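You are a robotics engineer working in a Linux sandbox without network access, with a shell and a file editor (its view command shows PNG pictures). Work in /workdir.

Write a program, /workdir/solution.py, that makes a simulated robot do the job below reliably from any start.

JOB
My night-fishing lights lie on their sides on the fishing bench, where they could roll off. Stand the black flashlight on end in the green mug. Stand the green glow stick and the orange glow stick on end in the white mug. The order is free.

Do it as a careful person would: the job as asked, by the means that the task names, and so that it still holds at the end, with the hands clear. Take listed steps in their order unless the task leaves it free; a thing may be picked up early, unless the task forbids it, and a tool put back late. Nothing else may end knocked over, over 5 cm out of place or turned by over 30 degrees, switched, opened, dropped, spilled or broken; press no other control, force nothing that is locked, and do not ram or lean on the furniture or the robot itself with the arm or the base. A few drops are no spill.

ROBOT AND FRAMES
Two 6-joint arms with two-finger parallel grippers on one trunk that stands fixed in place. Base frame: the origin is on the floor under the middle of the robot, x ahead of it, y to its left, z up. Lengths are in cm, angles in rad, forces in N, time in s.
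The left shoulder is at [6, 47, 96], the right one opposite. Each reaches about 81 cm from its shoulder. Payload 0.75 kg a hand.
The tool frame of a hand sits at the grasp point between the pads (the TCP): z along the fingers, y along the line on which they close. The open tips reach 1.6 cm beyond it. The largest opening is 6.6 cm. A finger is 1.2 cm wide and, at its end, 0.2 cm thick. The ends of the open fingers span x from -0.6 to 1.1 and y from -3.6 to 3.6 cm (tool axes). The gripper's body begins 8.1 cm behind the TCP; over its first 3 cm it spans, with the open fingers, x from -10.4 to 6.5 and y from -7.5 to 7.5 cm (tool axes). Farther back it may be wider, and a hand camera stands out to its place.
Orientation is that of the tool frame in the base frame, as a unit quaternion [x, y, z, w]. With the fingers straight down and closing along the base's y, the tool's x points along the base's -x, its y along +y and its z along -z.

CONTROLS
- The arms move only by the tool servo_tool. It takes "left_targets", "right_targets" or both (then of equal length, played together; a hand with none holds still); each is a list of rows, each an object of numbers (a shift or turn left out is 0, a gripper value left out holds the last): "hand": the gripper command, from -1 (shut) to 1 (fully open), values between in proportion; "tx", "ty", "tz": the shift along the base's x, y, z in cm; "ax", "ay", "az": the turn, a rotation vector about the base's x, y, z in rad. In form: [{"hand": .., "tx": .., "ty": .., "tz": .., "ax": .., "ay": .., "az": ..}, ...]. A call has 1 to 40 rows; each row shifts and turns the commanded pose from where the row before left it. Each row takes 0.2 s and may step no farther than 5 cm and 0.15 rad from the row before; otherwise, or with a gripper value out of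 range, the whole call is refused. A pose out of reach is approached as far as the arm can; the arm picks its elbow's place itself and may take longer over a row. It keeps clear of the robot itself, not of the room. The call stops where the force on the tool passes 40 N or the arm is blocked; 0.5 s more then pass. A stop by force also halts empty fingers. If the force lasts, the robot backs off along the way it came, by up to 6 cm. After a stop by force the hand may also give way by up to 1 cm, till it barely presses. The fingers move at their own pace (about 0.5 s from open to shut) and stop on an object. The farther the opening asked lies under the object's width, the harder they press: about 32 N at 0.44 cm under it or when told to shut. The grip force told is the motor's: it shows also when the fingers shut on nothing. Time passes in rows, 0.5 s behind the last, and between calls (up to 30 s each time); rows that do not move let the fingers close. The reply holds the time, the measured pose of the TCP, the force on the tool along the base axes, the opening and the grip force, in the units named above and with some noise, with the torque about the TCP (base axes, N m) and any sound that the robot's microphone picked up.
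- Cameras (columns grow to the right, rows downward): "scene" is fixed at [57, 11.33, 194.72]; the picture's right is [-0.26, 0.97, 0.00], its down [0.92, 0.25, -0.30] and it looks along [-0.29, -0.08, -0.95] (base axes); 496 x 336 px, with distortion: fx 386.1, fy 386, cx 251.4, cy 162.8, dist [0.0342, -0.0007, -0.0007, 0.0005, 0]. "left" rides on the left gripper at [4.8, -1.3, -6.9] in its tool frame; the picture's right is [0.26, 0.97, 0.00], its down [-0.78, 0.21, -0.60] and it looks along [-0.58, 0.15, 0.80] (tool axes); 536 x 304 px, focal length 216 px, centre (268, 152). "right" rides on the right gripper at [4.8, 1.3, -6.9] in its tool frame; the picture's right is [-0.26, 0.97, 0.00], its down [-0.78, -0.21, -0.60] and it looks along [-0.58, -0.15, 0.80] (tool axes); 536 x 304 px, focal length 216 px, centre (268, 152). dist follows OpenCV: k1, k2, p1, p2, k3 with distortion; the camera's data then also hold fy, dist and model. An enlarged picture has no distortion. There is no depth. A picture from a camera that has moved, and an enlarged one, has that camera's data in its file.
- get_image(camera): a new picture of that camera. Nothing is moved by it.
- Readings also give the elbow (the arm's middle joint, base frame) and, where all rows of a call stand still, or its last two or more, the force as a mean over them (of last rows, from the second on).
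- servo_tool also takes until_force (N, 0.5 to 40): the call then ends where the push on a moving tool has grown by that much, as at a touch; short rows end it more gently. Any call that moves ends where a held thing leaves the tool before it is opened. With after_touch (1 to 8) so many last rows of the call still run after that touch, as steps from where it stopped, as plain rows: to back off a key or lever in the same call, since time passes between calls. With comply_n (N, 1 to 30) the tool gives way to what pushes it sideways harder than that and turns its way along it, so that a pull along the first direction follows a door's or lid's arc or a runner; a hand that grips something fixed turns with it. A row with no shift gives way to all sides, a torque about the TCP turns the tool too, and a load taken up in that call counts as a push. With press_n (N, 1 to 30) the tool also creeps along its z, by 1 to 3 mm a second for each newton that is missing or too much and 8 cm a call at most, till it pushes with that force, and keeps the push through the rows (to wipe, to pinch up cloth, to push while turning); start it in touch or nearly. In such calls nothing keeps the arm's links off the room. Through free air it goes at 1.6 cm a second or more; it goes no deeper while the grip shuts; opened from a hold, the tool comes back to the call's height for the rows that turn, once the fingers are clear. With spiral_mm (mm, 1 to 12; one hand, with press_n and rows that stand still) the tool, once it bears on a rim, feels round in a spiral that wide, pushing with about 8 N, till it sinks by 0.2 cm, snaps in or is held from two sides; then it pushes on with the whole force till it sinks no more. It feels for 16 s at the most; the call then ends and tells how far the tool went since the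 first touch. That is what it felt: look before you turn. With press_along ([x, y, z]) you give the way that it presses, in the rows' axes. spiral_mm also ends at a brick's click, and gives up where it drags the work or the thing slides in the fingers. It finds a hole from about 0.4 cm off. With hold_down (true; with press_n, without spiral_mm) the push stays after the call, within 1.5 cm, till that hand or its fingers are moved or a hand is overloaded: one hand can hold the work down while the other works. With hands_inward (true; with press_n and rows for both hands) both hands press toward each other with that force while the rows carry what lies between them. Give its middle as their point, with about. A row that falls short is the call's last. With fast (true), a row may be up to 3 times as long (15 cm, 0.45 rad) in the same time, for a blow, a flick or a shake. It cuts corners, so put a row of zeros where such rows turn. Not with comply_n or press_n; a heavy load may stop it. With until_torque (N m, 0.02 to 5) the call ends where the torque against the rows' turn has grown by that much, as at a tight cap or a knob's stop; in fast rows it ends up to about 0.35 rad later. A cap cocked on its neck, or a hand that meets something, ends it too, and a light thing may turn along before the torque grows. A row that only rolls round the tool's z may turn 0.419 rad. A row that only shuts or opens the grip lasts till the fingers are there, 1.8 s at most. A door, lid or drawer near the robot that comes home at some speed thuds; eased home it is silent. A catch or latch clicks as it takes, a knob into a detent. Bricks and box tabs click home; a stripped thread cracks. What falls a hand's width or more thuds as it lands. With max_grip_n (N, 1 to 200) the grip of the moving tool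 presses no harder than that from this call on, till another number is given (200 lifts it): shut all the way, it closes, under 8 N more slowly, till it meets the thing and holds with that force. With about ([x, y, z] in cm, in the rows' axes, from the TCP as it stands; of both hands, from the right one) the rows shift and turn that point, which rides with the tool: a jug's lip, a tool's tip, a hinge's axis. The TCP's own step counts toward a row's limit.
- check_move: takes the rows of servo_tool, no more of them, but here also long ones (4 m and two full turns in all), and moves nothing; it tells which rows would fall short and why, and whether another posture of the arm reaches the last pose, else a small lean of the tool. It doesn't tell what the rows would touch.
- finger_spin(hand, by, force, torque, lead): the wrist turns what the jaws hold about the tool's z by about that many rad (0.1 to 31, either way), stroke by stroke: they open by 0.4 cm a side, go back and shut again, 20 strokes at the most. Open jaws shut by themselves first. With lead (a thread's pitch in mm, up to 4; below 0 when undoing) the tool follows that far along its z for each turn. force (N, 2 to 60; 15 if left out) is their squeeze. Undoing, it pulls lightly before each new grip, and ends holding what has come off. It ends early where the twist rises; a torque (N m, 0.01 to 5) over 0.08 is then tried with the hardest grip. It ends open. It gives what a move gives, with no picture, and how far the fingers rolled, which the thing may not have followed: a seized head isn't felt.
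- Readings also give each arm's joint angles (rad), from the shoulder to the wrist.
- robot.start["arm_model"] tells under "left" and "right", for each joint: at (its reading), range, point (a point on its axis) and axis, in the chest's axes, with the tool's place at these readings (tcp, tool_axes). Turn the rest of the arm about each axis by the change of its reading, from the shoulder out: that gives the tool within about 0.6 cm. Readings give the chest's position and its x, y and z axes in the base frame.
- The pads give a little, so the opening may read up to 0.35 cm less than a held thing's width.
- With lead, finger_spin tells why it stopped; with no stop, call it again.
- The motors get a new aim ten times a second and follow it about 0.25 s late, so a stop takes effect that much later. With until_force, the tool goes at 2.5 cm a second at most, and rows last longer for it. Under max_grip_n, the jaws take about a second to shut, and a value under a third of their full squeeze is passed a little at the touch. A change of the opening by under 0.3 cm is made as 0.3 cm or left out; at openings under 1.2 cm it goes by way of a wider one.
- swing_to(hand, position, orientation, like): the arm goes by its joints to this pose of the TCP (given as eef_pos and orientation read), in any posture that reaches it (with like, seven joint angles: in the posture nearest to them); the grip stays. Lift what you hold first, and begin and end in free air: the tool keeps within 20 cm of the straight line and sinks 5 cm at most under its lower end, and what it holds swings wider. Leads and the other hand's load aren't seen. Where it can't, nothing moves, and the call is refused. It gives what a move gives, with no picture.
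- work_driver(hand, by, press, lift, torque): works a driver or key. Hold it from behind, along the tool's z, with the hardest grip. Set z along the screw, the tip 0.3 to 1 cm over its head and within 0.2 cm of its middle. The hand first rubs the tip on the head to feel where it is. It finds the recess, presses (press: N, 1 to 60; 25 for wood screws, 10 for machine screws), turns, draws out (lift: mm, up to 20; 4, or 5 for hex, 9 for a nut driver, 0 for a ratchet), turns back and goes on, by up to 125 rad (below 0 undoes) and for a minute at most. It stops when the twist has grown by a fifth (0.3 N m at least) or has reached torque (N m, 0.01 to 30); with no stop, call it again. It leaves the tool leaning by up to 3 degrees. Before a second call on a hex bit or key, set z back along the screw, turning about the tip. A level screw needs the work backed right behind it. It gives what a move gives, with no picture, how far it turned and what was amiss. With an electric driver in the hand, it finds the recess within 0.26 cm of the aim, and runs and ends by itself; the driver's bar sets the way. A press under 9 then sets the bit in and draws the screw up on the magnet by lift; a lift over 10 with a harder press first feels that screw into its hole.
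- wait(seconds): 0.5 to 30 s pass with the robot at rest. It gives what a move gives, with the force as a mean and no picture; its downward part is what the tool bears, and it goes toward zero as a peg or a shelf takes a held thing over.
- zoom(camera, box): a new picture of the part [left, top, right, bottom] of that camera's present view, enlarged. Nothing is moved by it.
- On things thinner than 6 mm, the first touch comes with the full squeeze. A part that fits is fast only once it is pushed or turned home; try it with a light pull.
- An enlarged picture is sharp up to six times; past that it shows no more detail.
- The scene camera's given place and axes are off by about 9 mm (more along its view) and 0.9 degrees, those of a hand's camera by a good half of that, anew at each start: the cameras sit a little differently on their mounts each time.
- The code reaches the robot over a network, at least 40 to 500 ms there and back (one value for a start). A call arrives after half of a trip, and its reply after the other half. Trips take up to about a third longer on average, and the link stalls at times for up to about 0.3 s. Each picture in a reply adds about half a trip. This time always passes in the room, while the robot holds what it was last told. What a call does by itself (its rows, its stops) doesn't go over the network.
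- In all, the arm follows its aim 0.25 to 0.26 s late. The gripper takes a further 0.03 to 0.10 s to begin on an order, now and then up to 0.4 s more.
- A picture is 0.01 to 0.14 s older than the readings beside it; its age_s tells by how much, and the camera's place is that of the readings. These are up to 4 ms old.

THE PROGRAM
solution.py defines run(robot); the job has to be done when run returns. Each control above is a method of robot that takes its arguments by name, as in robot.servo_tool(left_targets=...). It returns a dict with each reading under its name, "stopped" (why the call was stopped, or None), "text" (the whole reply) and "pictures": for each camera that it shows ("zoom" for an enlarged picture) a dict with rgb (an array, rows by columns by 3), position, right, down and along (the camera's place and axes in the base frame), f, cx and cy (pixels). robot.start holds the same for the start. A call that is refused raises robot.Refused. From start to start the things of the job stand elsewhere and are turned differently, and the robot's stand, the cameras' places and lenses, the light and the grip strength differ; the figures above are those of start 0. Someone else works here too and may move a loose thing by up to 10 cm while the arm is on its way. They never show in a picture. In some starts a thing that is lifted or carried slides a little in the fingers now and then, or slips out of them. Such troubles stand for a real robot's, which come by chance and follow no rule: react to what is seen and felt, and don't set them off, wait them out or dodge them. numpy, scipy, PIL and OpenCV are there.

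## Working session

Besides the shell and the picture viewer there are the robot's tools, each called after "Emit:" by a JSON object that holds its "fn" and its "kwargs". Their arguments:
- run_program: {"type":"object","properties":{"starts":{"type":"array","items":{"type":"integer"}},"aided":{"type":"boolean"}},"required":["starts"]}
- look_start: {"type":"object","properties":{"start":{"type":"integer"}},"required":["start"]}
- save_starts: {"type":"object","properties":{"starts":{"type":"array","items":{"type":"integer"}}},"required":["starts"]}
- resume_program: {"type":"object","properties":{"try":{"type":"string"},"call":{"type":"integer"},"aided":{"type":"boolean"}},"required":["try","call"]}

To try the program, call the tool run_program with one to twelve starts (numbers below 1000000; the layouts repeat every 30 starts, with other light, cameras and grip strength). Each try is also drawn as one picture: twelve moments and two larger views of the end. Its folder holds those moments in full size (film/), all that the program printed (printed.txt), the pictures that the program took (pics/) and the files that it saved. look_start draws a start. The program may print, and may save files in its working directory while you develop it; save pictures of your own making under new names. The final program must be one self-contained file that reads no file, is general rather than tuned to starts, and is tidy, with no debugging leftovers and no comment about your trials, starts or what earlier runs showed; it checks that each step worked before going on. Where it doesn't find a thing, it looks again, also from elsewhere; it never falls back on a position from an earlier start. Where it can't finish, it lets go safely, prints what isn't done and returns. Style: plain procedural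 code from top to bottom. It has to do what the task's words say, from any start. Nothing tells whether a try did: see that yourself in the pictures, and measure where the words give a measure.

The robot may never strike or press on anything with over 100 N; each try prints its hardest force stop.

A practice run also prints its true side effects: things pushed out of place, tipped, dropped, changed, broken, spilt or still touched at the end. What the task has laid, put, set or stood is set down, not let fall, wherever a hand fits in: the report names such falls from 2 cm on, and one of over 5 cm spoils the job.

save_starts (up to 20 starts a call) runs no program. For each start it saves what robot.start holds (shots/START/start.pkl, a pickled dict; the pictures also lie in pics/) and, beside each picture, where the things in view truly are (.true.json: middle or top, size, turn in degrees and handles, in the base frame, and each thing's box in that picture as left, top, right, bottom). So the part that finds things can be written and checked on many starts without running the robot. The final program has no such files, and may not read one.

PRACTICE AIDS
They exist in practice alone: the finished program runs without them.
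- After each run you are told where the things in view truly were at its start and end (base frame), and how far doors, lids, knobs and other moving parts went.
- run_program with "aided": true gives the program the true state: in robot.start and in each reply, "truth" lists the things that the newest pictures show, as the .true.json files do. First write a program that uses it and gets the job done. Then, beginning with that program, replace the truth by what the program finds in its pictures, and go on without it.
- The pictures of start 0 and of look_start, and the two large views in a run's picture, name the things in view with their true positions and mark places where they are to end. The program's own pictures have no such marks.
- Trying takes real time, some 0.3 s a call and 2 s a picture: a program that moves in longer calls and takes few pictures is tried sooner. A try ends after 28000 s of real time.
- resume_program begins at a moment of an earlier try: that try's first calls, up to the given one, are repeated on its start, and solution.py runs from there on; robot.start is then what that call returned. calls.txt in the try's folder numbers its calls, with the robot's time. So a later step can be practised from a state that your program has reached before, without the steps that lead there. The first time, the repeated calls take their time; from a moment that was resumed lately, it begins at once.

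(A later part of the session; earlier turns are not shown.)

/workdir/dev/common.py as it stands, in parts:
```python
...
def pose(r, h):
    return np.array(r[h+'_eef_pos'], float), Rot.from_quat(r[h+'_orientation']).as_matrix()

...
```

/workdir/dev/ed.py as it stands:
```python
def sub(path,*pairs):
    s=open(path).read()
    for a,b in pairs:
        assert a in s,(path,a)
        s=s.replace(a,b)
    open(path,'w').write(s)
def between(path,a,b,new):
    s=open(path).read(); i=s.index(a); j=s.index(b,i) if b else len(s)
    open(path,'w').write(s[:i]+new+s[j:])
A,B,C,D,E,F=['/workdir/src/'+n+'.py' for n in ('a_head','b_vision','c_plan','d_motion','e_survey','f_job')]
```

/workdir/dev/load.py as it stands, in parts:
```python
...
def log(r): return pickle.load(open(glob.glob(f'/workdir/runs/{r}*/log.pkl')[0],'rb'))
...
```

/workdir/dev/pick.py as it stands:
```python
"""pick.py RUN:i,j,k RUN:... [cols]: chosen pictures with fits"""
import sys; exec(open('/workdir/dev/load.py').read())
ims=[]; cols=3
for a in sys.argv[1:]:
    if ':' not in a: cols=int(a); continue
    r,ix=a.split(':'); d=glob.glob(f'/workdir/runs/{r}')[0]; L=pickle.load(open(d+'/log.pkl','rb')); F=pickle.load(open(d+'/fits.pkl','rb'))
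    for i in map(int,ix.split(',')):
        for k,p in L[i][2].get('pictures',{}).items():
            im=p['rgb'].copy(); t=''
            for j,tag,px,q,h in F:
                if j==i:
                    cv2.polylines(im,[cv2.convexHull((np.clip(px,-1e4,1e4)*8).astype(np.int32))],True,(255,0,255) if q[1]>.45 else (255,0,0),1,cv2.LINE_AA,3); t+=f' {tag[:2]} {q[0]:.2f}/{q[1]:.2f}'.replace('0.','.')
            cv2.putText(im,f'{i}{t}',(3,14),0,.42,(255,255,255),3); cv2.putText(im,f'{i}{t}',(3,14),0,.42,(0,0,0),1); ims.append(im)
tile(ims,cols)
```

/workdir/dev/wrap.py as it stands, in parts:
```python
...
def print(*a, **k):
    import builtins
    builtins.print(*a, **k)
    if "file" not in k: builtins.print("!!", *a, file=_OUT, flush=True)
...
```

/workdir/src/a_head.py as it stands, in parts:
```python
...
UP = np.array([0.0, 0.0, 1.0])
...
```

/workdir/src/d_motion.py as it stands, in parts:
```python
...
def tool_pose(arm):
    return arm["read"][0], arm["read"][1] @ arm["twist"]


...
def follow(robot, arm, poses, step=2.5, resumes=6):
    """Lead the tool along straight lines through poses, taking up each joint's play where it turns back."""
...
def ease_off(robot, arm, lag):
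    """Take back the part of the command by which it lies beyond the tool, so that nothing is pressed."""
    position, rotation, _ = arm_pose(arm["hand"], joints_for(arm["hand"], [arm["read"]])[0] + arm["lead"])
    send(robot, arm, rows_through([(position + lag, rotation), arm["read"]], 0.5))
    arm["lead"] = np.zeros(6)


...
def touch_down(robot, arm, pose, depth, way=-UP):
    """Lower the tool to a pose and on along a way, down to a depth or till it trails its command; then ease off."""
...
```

View /workdir/dev/v.png

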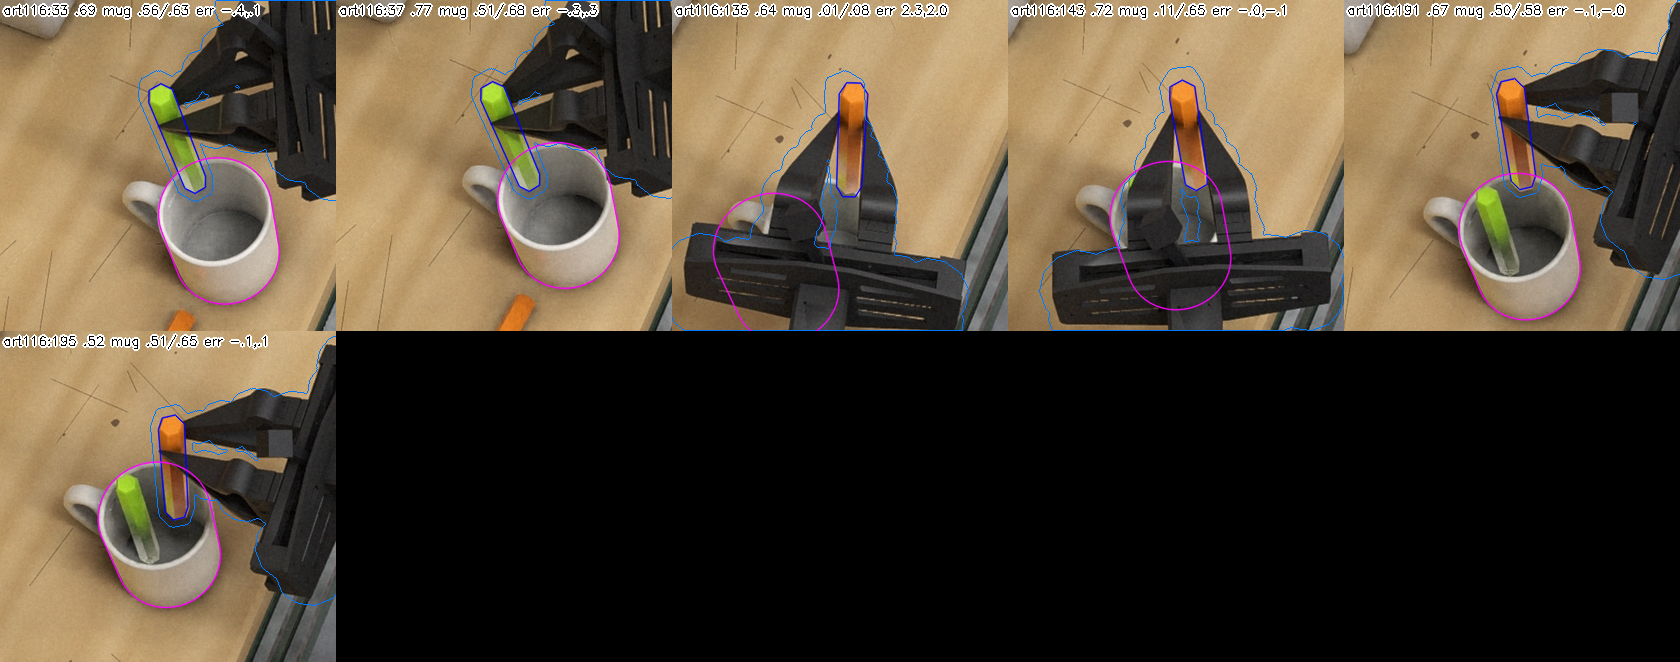

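```bash
cd /workdir && awk -F'[][]' '($2>=133 && $2<=148)' runs/018_start102/dev.txt | cut -c1-170; awk -F'[][]' '($2>=194 && $2<=209)' runs/018_start27/dev.txt | cut -c1-170; python - <<'EOF'
exec(open('/workdir/dev/load.py').read())
for r,h,a,b in (('018_start102','left',139,147),('018_start27','right',200,208)):
    L=log(r)
    for i in range(a,b):
        o=L[i][2]; k=L[i][1]
        if L[i][0]=='servo_tool': print(i,np.round(np.sum([[x.get(c,0) for c in('tx','ty','tz')] for x in k[h+'_targets']],0),2),o[h+'_eef_pos'],o[h+'_width'],o[h+'_contact_force'])
        else: print(i,[(t['centre'],t['yaw']) for t in o['truth'] if t['name']=='glow stick'])
EOF
python dev/pick.py 018_start102:136,138,140 018_start27:197,199,201
```

```text
[133] survey: {'green mug': ([ 47.97, -23.27,  97.5 ]), 'white mug': ([44.09,  5.12, 97.5 ]), 'flashlight': ([ 48.52, -23.33,  93.46]), 'green stick': ([45.8 ,  5.09, 95.
[133] plan_next: orange stick left direct True slant 67 inset 3.0 y [-0.18  0.98  0.  ] score 4.2 lift [ 3.  0. 13.]
[134] set_fingers: 4.0 -> 4.0 at [ 30.3   46.95 116.82] F None play [ 4.  16.  10.   4.   4.   1.6]
[135] swing: True [ 40.99  31.8  100.8 ] q [ 0.19  0.    1.81  0.46  1.26 -1.8 ]
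[136] fit_light: orange stick [40.51 17.59 88.94] z[-0.3  -0.95  0.09] q [1. 1.]
[137] go_to: True [41.72 25.97 95.63] err [ 0.06  0.11 -0.05] 0.4 misses [0.13]
[138] fit_light: orange stick [40.6  19.11 89.5 ] z[-0.27 -0.96  0.02] q [1. 1.]
[139] go_to: True [41.55 25.16 93.14] err [ 0.2  -0.06  0.03] 0.3 misses [0.21]
[140] fit_light: orange stick [40.69 19.38 89.56] z[-0.26 -0.96  0.01] q [0.98 0.98]
[141] go_to: True [41.57 24.19 91.51] err [ 0.03  0.02 -0.05] 0.3 misses [0.06]
[142] set_fingers: 2.7 -> 2.7 at [41.48 24.1  91.22] F [3.5, 0.6, 5.9] play [ 4.   16.   10.    3.96  4.    1.6 ]
[145] touch_down: z-nominal [4.82, 2.41, 0.7, 0.46, 0.41, 0.31, 0.34] Fz [5.2, 0.2, 4.1, -5.3]
[146] set_fingers: 0.0 -> 0.0 at [41.77 23.53 91.68] F [0.5, -0.8, -5.3] play [ 4.   16.    6.91  3.96  4.    3.14]
[147] set_fingers: 1.1 -> 1.1 at [41.79 23.53 91.68] F [-2.9, 1.7, -0.9] play [ 4.   16.    6.91  3.96  4.    3.14]
[194] survey: {'green mug': ([ 50.67, -23.01,  97.5 ]), 'white mug': ([44.25,  3.39, 97.5 ]), 'orange stick': ([44.99,  3.64, 95.62]), 'flashlight': ([ 50.66, -22.45,  93
[194] plan_next: green stick right direct True slant 80 inset 4.0 y [-0.18  0.98  0.  ] score 2.8 lift [ 1. -3. 13.]
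[195] set_fingers: 4.0 -> 4.02 at [ 30.12 -46.89 117.31] F None play [ 1.96 16.26  5.1   3.35  3.12  3.25]
[196] swing: True [ 40.67  -6.54 101.5 ] q [ 0.94  0.55  0.94 -0.2   1.53  1.64]
[197] fit_light: green stick [49.59 -9.19 89.52] z[ 0.79 -0.61 -0.05] q [0.9  0.99]
[198] go_to: True [44.29 -6.93 97.4 ] err [-0.08 -0.09  0.08] 0.4 misses [0.15]
[199] fit_light: green stick [49.58 -9.31 89.46] z[ 0.79 -0.61 -0.07] q [1. 1.]
[200] go_to: True [45.87 -7.43 93.63] err [-0.04 -0.02 -0.11] 0.4 misses [0.12]
[201] fit_light: green stick [48.81 -8.71 89.43] z[ 0.78 -0.62  0.02] q [0.69 0.87]
[204] go_to: True [45.93 -7.   91.39] err [-0.07  0.1  -0.3 ] 0.5 misses [0.29, 0.37, 0.32]
[205] set_fingers: 2.7 -> 2.69 at [45.87 -6.9  91.13] F [9.4, 12.1, -3.6] play [ 3.36 17.96  5.1   3.27  3.12  5.57]
[208] touch_down: z-nominal [2.98, 0.86, 0.49, 0.55, 0.59, 0.48, 0.33, 0.46] Fz [-4.4, 3.9, 5.3, -6.4]
[209] set_fingers: 0.0 -> 0.0 at [46.4  -6.98 91.43] F [-10.9, -10.3, -6.4] play [ 3.36 20.39  5.1   2.09  3.12  5.57]
139 [-0.17 -1.01 -2.37] [41.75, 25.1, 93.17] 4.0 [3.7, 0.1, 5.6]
140 [([45.8, 4.4, 95.7], 165.0), ([40.6, 19.2, 88.7], 75.0)]
141 [-0.11 -0.86 -1.68] [41.6, 24.21, 91.46] 4.0 [3.5, 0.6, 5.9]
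142 [0 0 0] [41.48, 24.1, 91.22] 2.7 [4.8, -0.5, 5.2]
143 [ 0.69 -0.71  0.15] [41.78, 23.65, 91.17] 2.7 [-11.6, 7.8, 0.2]
144 [-0.18 -0.1  -0.42] [41.91, 23.44, 91.07] 2.7 [-3.1, 2.0, 4.1]
145 [0.09 0.18 1.19] [41.65, 23.51, 91.1] 2.7 [0.5, -0.8, -5.3]
146 [0 0 0] [41.77, 23.53, 91.68] 0.0 [-2.9, 1.7, -0.9]
200 [ 1.76 -0.53 -3.72] [45.83, -7.45, 93.52] 4.02 [2.8, 3.4, 6.4]
201 [([49.7, -9.8, 88.7], -40.0), ([45.5, 4.9, 95.7], 103.0)]
202 [-0.07  0.52 -2.1 ] [46.05, -7.27, 91.4] 4.02 [0.3, -1.3, 4.9]
203 [-0.1   0.29  0.02] [45.85, -7.04, 91.03] 4.02 [-11.5, -14.0, -0.9]
204 [ 0.35 -0.06  2.19] [45.86, -6.9, 91.09] 4.02 [9.4, 12.1, -3.6]
205 [0 0 0] [45.87, -6.9, 91.13] 2.69 [7.3, 9.3, -4.4]
206 [ 0.17 -0.28 -2.64] [46.23, -7.0, 91.02] 2.69 [-4.8, -2.3, 3.9]
207 [ 0.11 -0.03 -0.25] [46.37, -6.95, 90.87] 2.69 [2.5, 2.8, 5.3]
```

View /workdir/dev/v.png

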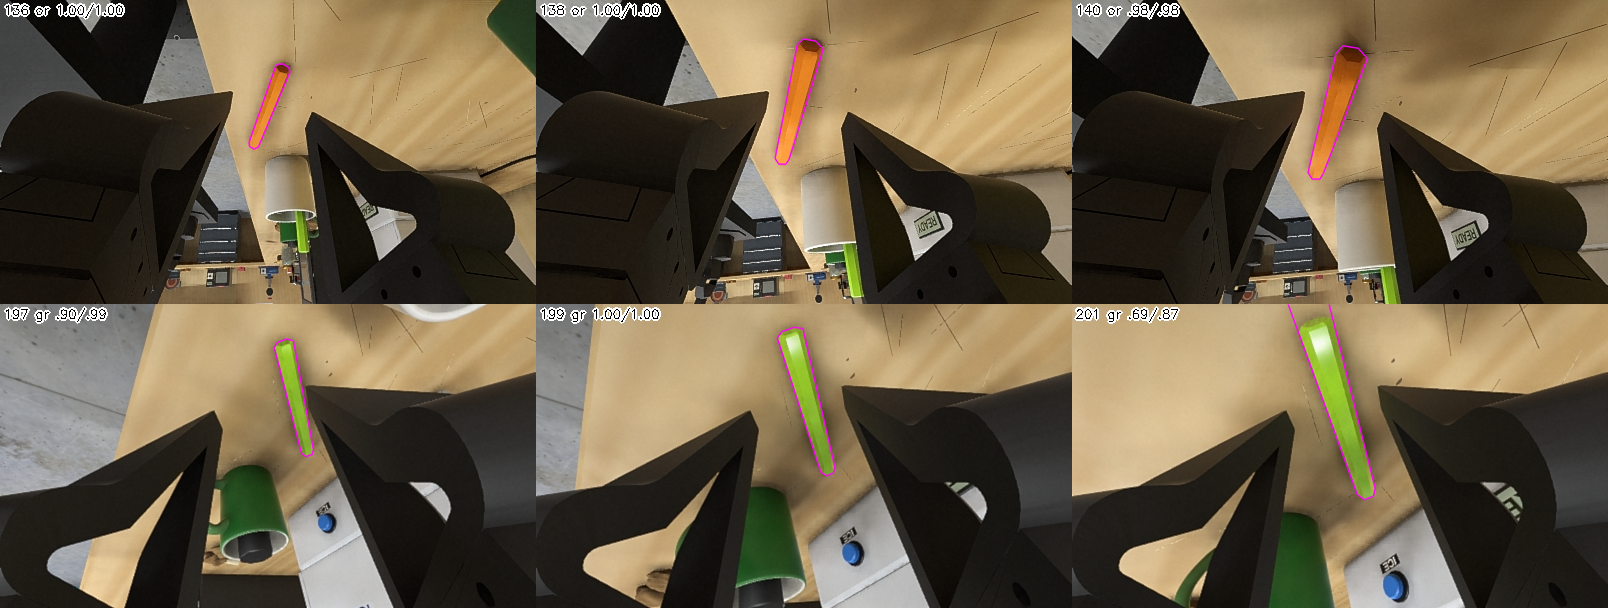

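```bash
cd /workdir && python - <<'EOF'
import re,glob,numpy as np
rows=[]
for d in sorted(glob.glob('/workdir/runs/01[678]*')):
    t=open(d+'/dev.txt').read().split('\n')
    for i,l in enumerate(t):
        m=re.search(r'touch_down: z-nominal \[([^\]]*)\] Fz \[([^\]]*)\]',l)
        if not m: continue
        z=[float(x) for x in m[1].split(',')]; F=[float(x) for x in m[2].split(',')]
        kind='mug' if 'lower_into' in t[i+1] else ('grip' if 'set_fingers: 0.0' in t[i+1] else 'lay')
        w=float(re.search(r'-> ([\d.]+)',t[i+1])[1]) if kind=='grip' else -1
        rows.append((kind,w,round(z[-3]-z[-2],2),z[-2],F[-2],d[-11:]))
for name,sel in (('stick',lambda r:r[0]=='grip' and r[1]<2.5),('mug',lambda r:r[0]=='mug')):
    R=[r for r in rows if sel(r)]; s=np.array([r[2] for r in R])
    print(name,len(R),'last step pct',np.percentile(s,[10,50,75,90,100]),'F',np.percentile([r[4] for r in R],[10,50,90,100]))
    print([r[1:] for r in R if r[2]>0.06][:22])
EOF
```

```text
stick 77 last step pct [-0.02  0.01  0.01  0.03  0.15] F [ 4.22  9.   17.6  20.5 ]
[(0.0, 0.1, 0.31, 4.1, '18_start102'), (1.37, 0.07, -1.01, 4.7, '18_start106'), (0.0, 0.15, 0.33, 5.3, '018_start27')]
mug 89 last step pct [-0.01   0.01   0.02   0.232  0.37 ] F [ 4.7   8.1  10.62 12.6 ]
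[(-1, 0.21, -0.58, 4.7, '/016_start0'), (-1, 0.36, -0.53, 4.6, '016_start20'), (-1, 0.24, -0.32, 4.4, '016_start28'), (-1, 0.2, -0.47, 4.9, '017_start10'), (-1, 0.26, -0.57, 5.0, '017_start23'), (-1, 0.14, -0.1, 5.5, '/017_start5'), (-1, 0.22, -0.35, 4.4, '/017_start7'), (-1, 0.26, -0.44, 4.7, '/017_start8'), (-1, 0.25, -0.52, 5.5, '18_start102'), (-1, 0.23, -0.4, 5.0, '18_start108'), (-1, 0.18, -0.62, 5.3, '18_start110'), (-1, 0.26, -0.34, 6.0, '18_start114'), (-1, 0.19, -0.38, 4.7, '18_start115'), (-1, 0.28, -0.44, 4.3, '18_start116'), (-1, 0.37, -0.61, 5.4, '018_start27'), (-1, 0.14, -0.46, 5.1, '018_start94'), (-1, 0.24, -0.39, 4.6, '018_start98')]
```

```bash
cd /workdir && cat > dev/e21.py <<'EOF'
exec(open('/workdir/dev/ed.py').read())
between(D,"def touch_down","def swing",'''def touch_down(robot, arm, pose, depth, way=-UP):
    """Lower the tool to a pose and on along a way, to a depth or till it stalls behind its command; then ease off."""
    aim, free, least_lag, stalled = pose[0][2], follow(robot, arm, [pose], 0.5), 0.1, False
    while free and aim > pose[0][2] - depth + 0.1 and arm["read"][0][2] - aim < least_lag + (0.4 if stalled else 0.9):
        position, rotation = tool_pose(arm)
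        least_lag = min(least_lag, position[2] - aim)
        aim, free = aim - 0.25, follow(robot, arm, [(position - 0.25 * way / way[2], rotation)])
        stalled = position[2] - arm["read"][0][2] < 0.05
    if free:
        ease_off(robot, arm, UP * min(0.0, aim - arm["read"][0][2]))


''')
EOF
python dev/e21.py; awk 'length>120 {print FILENAME": "FNR": "$0}' src/*.py; cat dev/t_lean.py | head -30; grep -E "see_held|mug_below|go_to|!!|lower_into" runs/018_start27/dev.txt | awk -F'[][]' '($2>=24 && $2<=132) || /slid/' | cut -c1-150 | head -50
```

```text
import sys; exec(open('/workdir/dev/load.py').read())
for d in sorted(sum((glob.glob(f'/workdir/runs/{r}') for r in sys.argv[1:]),[])):
    L=pickle.load(open(d+'/log.pkl','rb')); last=None; o=[]
    for i,l in enumerate(L):
        T=l[2].get('truth')
        if not T or not l[2].get('pictures'): continue
        T=T['things'] if isinstance(T,dict) else T
        M=[np.array(t['centre'])-1.87*level(np.radians(t['yaw'])) for t in T if t['name']=='mug']
        s=[]
        for t in T:
            if t['name']=='glow stick' and 94<t['centre'][2]<96.5 and M:
                c=np.array(t['centre']); m=min(M,key=lambda m:np.linalg.norm(m-c))
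                if np.linalg.norm((c-m)[:2])<4: s.append('(%.1f %.1f z%.1f)'%(*(c-m)[:2],c[2]))
        s=''.join(s)
        if s and s!=last: o.append(f"[{i}] {s}"); last=s
    print(d[-12:],' '.join(o[:9]))
[27] see_held: True tip in light [ 0.56 -0.23 -4.15] slant 56
[29] see_held: True tip in light [-0.03  0.02 -5.04] slant 57
[31] see_held: True tip in light [ 0.   -0.01 -5.07] slant 58
[33] see_held: True tip in light [ 0.   -0.01 -5.08] slant 57
[34] fit_mug_below: mug [43.96  3.91 98.3 ] z[0.01 0.03 1.  ] q [0.18 0.9 ]
[34] mug_below: [43.96  3.91 98.3 ]
[36] go_to: True [ 45.86   5.37 112.2 ] err [ 0.09  0.13 -0.03] 0.5 misses [0.37, 0.17]
[37] see_held: True tip in light [-0.02  0.02 -5.11] slant 57
[38] mug_below: [45.48  4.5  98.29]
[40] go_to: True [ 47.37   5.99 112.15] err [0.04 0.01 0.18] 0.4 misses [0.34, 0.18]
[41] see_held: True tip in light [-0.03  0.06 -5.15] slant 56
[42] mug_below: [45.78  3.22 98.31]
[44] go_to: True [ 47.65   4.73 112.36] err [ 0.13  0.03 -0.09] 0.3 misses [0.4, 0.16]
[45] see_held: True tip in light [-0.03  0.06 -5.15] slant 57
[46] mug_below: [45.72  3.47 98.32]
[47] go_to: True [ 47.57   4.99 108.31] err [ 0.06 -0.06  0.1 ] 0.1 misses [0.13]
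[48] see_held: True tip in light [-0.13  0.19 -5.32] slant 55
[48] fit_mug_below: mug [44.59  4.05 98.32] z[0.02 0.04 1.  ] q [0.13 0.62]
[48] mug_below: [44.59  4.05 98.32]
[50] go_to: True [ 46.42   5.71 108.54] err [-0.05  0.    0.19] 0.4 misses [0.41, 0.2]
[51] see_held: True tip in light [-0.13  0.17 -5.3 ] slant 55
[51] fit_mug_below: mug [44.5   4.06 98.32] z[0.01 0.03 1.  ] q [0.13 0.91]
[51] mug_below: [44.5   4.06 98.32]
[53] go_to: True [ 46.35   5.7  103.2 ] err [0.13 0.14 0.09] 0.2 misses [0.49, 0.21]
[58] lower_into_mug: True
[75] go_to: True [ 35.15 -26.08  94.53] err [-0.04  0.05  0.11] 0.3 misses [0.13]
[91] go_to: True [ 37.22 -28.79  94.86] err [-0.04 -0.08 -0.12] 0.3 misses [0.15]
[94] go_to: True [ 37.94 -25.71  92.35] err [-0.08 -0.   -0.08] 0.3 misses [0.44, 0.12]
[97] go_to: True [ 38.28 -24.17  91.04] err [ 0.16 -0.06 -0.  ] 0.3 misses [0.42, 0.17]
[104] see_held: True tip in light [ 0.6  0.  -3.2] slant 52
[106] see_held: True tip in light [ 0.82  0.03 -2.79] slant 46
[108] see_held: False tip in light [ 0.82  0.03 -2.79] slant 46
!! The flashlight has slid in the fingers.
[108] lower_into_mug: False
[111] see_held: True tip in light [ 0.85  0.03 -2.98] slant 45
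[113] see_held: True tip in light [ 0.85  0.03 -2.98] slant 45
[113] fit_mug_below: mug [ 51.33 -22.62  97.9 ] z[-0.  0.  1.] q [0.28 0.82]
[113] mug_below: [ 51.33 -22.62  97.9 ]
[116] go_to: True [ 50.84 -22.55 108.65] err [-0.02 -0.11  0.24] 0.2 misses [0.74, 0.31, 0.26]
[117] see_held: True tip in light [ 0.85  0.03 -2.98] slant 45
[117] fit_mug_below: mug [ 51.26 -22.63  97.9 ] z[-0.  0.  1.] q [0.29 0.86]
[117] mug_below: [ 51.26 -22.63  97.9 ]
[120] go_to: True [ 50.76 -22.57 104.64] err [-0.08 -0.05  0.01] 0.6 misses [0.29, 0.4, 0.1]
[121] see_held: True tip in light [ 0.85  0.03 -2.98] slant 45
[121] fit_mug_below: mug [ 51.13 -22.6   97.89] z[-0. -0.  1.] q [0.27 0.84]
[121] mug_below: [ 51.13 -22.6   97.89]
[122] go_to: True [ 50.64 -22.53  99.34] err [-0.15 -0.09 -0.01] 0.8 misses [0.17]
[126] lower_into_mug: True
```

```bash
cd /workdir && python - <<'EOF'
exec(open('/workdir/dev/load.py').read())
import re
out={'flashlight':[],'glow stick':[]}
for d in sorted(glob.glob('/workdir/runs/01[678]*')):
    L=pickle.load(open(d+'/log.pkl','rb'))
    for m in re.finditer(r'\[(\d+)\] lower_into_mug: True',open(d+'/dev.txt').read()):
        i=int(m[1]); h='left' if 'left_targets' in L[i][1] else 'right'
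        j=max(k for k in range(i) if L[k][0]=='get_image' and L[k][1]['camera']==h)
        k=max(k for k in range(j) if L[k][0]=='servo_tool'); p=np.array(L[k][2][h+'_eef_pos'])
        T=[t for t in L[j][2]['truth'] if t['name'] in out and t['centre'][2]>97]
        if not T: continue
        t=min(T,key=lambda t:np.linalg.norm(t['centre']-p))
        out[t['name']].append(round(t['centre'][2]+L[i][2][h+'_eef_pos'][2]-p[2]-(93.7 if t['name']=='flashlight' else 95.7),1))
for n,v in out.items(): print(n,sorted(v))
EOF
```

```text
flashlight [np.float64(0.2), np.float64(0.4), np.float64(0.5), np.float64(0.5), np.float64(0.6), np.float64(0.6), np.float64(0.8), np.float64(0.8), np.float64(0.8), np.float64(0.9), np.float64(0.9), np.float64(0.9), np.float64(1.0), np.float64(1.0), np.float64(1.0), np.float64(1.0), np.float64(1.0), np.float64(1.0), np.float64(1.1), np.float64(1.2), np.float64(1.2), np.float64(1.2), np.float64(1.2), np.float64(1.2), np.float64(1.3), np.float64(1.3), np.float64(1.3), np.float64(1.6), np.float64(1.6), np.float64(2.0)]
glow stick [np.float64(-0.1), np.float64(-0.1), np.float64(-0.1), np.float64(-0.1), np.float64(-0.1), np.float64(-0.1), np.float64(-0.1), np.float64(0.0), np.float64(0.0), np.float64(0.0), np.float64(0.0), np.float64(-0.0), np.float64(0.0), np.float64(0.0), np.float64(0.0), np.float64(-0.0), np.float64(0.0), np.float64(-0.0), np.float64(-0.0), np.float64(0.0), np.float64(0.0), np.float64(-0.0), np.float64(-0.0), np.float64(0.0), np.float64(0.0), np.float64(-0.0), np.float64(-0.0), np.float64(0.0), np.float64(-0.0), np.float64(0.0), np.float64(0.1), np.float64(0.1), np.float64(0.1), np.float64(0.1), np.float64(0.1), np.float64(0.1), np.float64(0.1), np.float64(0.1), np.float64(0.1), np.float64(0.1), np.float64(0.1), np.float64(0.1),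 np.float64(0.1), np.float64(0.1), np.float64(0.1), np.float64(0.1), np.float64(0.1), np.float64(0.2), np.float64(0.2), np.float64(0.2), np.float64(0.2), np.float64(0.2), np.float64(0.2), np.float64(0.2), np.float64(0.3), np.float64(0.3), np.float64(0.4), np.float64(0.4), np.float64(0.9)]
```

```bash
cd /workdir && ls && wc -l src/*.py && cat dev/build.sh && cat src/a_head.py
```

```text
__pycache__
dev
pics
runs
shots
solution.py
src
start0
  152 src/a_head.py
  309 src/b_vision.py
  307 src/c_plan.py
  128 src/d_motion.py
  265 src/e_survey.py
  323 src/f_job.py
 1484 total
cd /workdir; if [ "$1" = dev ]; then cat src/*.py dev/wrap.py > solution.py; else cat src/*.py > solution.py; fi; python -m pyflakes solution.py 2>/dev/null; python -m py_compile solution.py
"""Stand the flashlight in the green mug and both glow sticks in the white mug.

Each light is gripped near one end with the hand leaning back, so that a quarter
turn leaves it hanging upright with the hand camera looking down along it.  The
scene camera gives the rough layout; the hand camera guides the last centimetres.
Lengths are in cm and angles in rad.  A pose is a pair (position, rotation matrix).
"""
import itertools

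import cv2
import numpy as np
from scipy.ndimage import map_coordinates
from scipy.spatial.transform import Rotation

UP = np.array([0.0, 0.0, 1.0])
BENCH = 88.0
BENCH_AREA = (22.0, 76.0, -62.0, 58.0)
CLUTTER_PLANE, CLUTTER_CELL = BENCH + 1.0, 0.5
MUG_RADIUS, MUG_BORE = 3.9, 3.5
MUG_RIM, MUG_FLOOR = BENCH + 9.5, BENCH + 0.7

# The lights are prisms; radius is taken over the corners and rest is the height of the lying axis.
# They are approached with that opening and held at one of the slants, with the fingertips
# at one of the insets from the end that is to be the top (the best first).
# The hand feels its way down to dip below the grip as it was seen, and to sink below the mug's floor.
STICK = dict(cue="stick", length=14.0, radius=0.8, sides=6, rest=0.7, mug="white mug",
             opening=4.0, dip=1.5, sink=1.5, insets=(3.0, 4.0, 1.8), slants=np.radians([60, 53, 67, 46, 74, 80]))
LIGHTS = {
    "flashlight": dict(cue="flashlight", length=10.0, radius=2.0, sides=8, rest=1.9, mug="green mug",
                       opening=6.6, dip=0.25, sink=0.5, insets=(1.8,), slants=np.radians([52, 47, 57, 62])),
    "green stick": STICK,
    "orange stick": STICK,
}
MUGS = ("green mug", "white mug")

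SIDE = {"right": 1, "left": -1}
UPPER_ARM, UPPER_ARM_BEND, FOREARM, HAND_LENGTH = 30.59, 0.1974, 30.0, 20.0
TIP = np.array([0.3, 0.0, 1.6])
FULL_OPENING = 6.6
# The joints' ranges, less the stretched elbow and the straight wrist, where the arm loses its way.
JOINT_LOW = np.array([-3.05, -1.81, 0.28, -3.05, 0.25, -3.05])
JOINT_HIGH = np.array([3.05, 1.22, 3.10, 3.05, 2.19, 3.05])
# With the elbow bent less than this, the joints' friction alone can read as enough force to stop a move.
STIFF_ELBOW = 1.0
# A first guess at how far a joint's command has to lead before friction lets the joint move.
JOINT_PLAY = np.array([0.004, 0.016, 0.010, 0.004, 0.004, 0.004])
# The way in to a grip (tool axes), which keeps the light in view, and the distances at which the hand looks.
WAY_IN, STATIONS = np.array([-0.2, 0.0, 1.0]), (14.0, 7.0, 3.0)
LIFT = 13.0
# Heights over its final place at which a held light stops while the hand looks again.
HEIGHTS = (10.0, 6.0, 0.7)
# How much the fingers open to let go, and how often the bench is looked over and a light tried.
RELEASE, ROUNDS = 1.1, 24
# Sideways leans of the hand, which keep its wide body off a mug beside the light.
ROLLS = (0.0, -0.18, 0.18, -0.36, 0.36, -0.52, 0.52, -0.66, 0.66)


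# ---------------------------------------------------------------- geometry

def turn(vector):
    return Rotation.from_rotvec(vector).as_matrix()


def turn_vector(matrix):
    return Rotation.from_matrix(matrix).as_rotvec()


def unit(vector):
    return vector / np.linalg.norm(vector, axis=-1, keepdims=True)


def apart(first, second):
    """The level distance between two points."""
    return np.linalg.norm((first - second)[..., :2], axis=-1)


def level(heading):
    return np.stack([np.cos(heading), np.sin(heading), 0 * heading], -1)


def ring(radius, count=48, start=0.0):
    return radius * level(start + np.arange(count) * 2 * np.pi / count)


def place(pose, points):
    """Points of a body frame in the base frame."""
    return pose[0] + np.asarray(points) @ pose[1].T


def chain(outer, inner):
    return place(outer, inner[0]), outer[1] @ inner[1]


def inverse(pose):
    return -pose[1].T @ pose[0], pose[1].T


def lying(centre, heading):
    """Pose of a lying light: z runs along it and y across it, level with the bench."""
    along = level(heading)
    return np.array(centre, float), np.column_stack([-UP, np.cross(UP, along), along])


def upright(foot, down, name, heading=0.0):
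    """Pose of a light standing on its foot: z runs down along it and x toward the heading."""
    across = unit(np.cross(down, level(heading)))
    return foot - down * LIGHTS[name]["length"] / 2, np.column_stack([np.cross(across, down), across, down])


def light_corners(name, grown=0.0):
    light = LIGHTS[name]
    face, half = ring(light["radius"] + grown, light["sides"], np.pi / light["sides"]), light["length"] / 2 + grown
    return np.vstack([face - UP * half, face + UP * half])


def mug_corners(grown=0.0):
    """A mug's body; its frame is at the middle of the rim, with x toward the handle."""
    return np.vstack([ring(MUG_RADIUS + grown), ring(MUG_RADIUS + grown) - UP * (MUG_RIM - BENCH)])


def finger_corners(side, opening, back):
    """One finger in the tool frame, from its tip back to z = back."""
    corners = []
    for z in (TIP[2], back):
        depth = TIP[2] - z
        for x in (-0.2 - 0.35 * depth, 0.79 + 0.2 * depth):
            for y in (0.04 + 0.094 * depth, 0.17 + 0.45 * depth):
                corners.append([x, side * (opening / 2 + y), z])
    return np.array(corners)


def grip_pose(name, slant, inset, roll=0.0):
    """The tool's pose in a light's frame: fingers at an angle to it, their tips inset from its top end."""
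    light = LIGHTS[name]
    depth = min(0.6, light["rest"] - 0.5 * abs(np.cos(slant)) - 1.3 * light["radius"] * abs(np.sin(roll)))
    rotation = turn(roll * UP) @ turn([0, slant, 0])
    return np.array([depth, 0, inset - light["length"] / 2]) - rotation @ TIP, rotation


def backed(pose, distance):
    """A tool pose drawn back along its fingers."""
    return pose[0] - distance * pose[1][:, 2], pose[1]


def station(pose, distance):
    """A tool pose on the way in to a grip."""
    return place(pose, -distance * WAY_IN), pose[1]


def raised(pose, height):
    return pose[0] + height * UP, pose[1]
```

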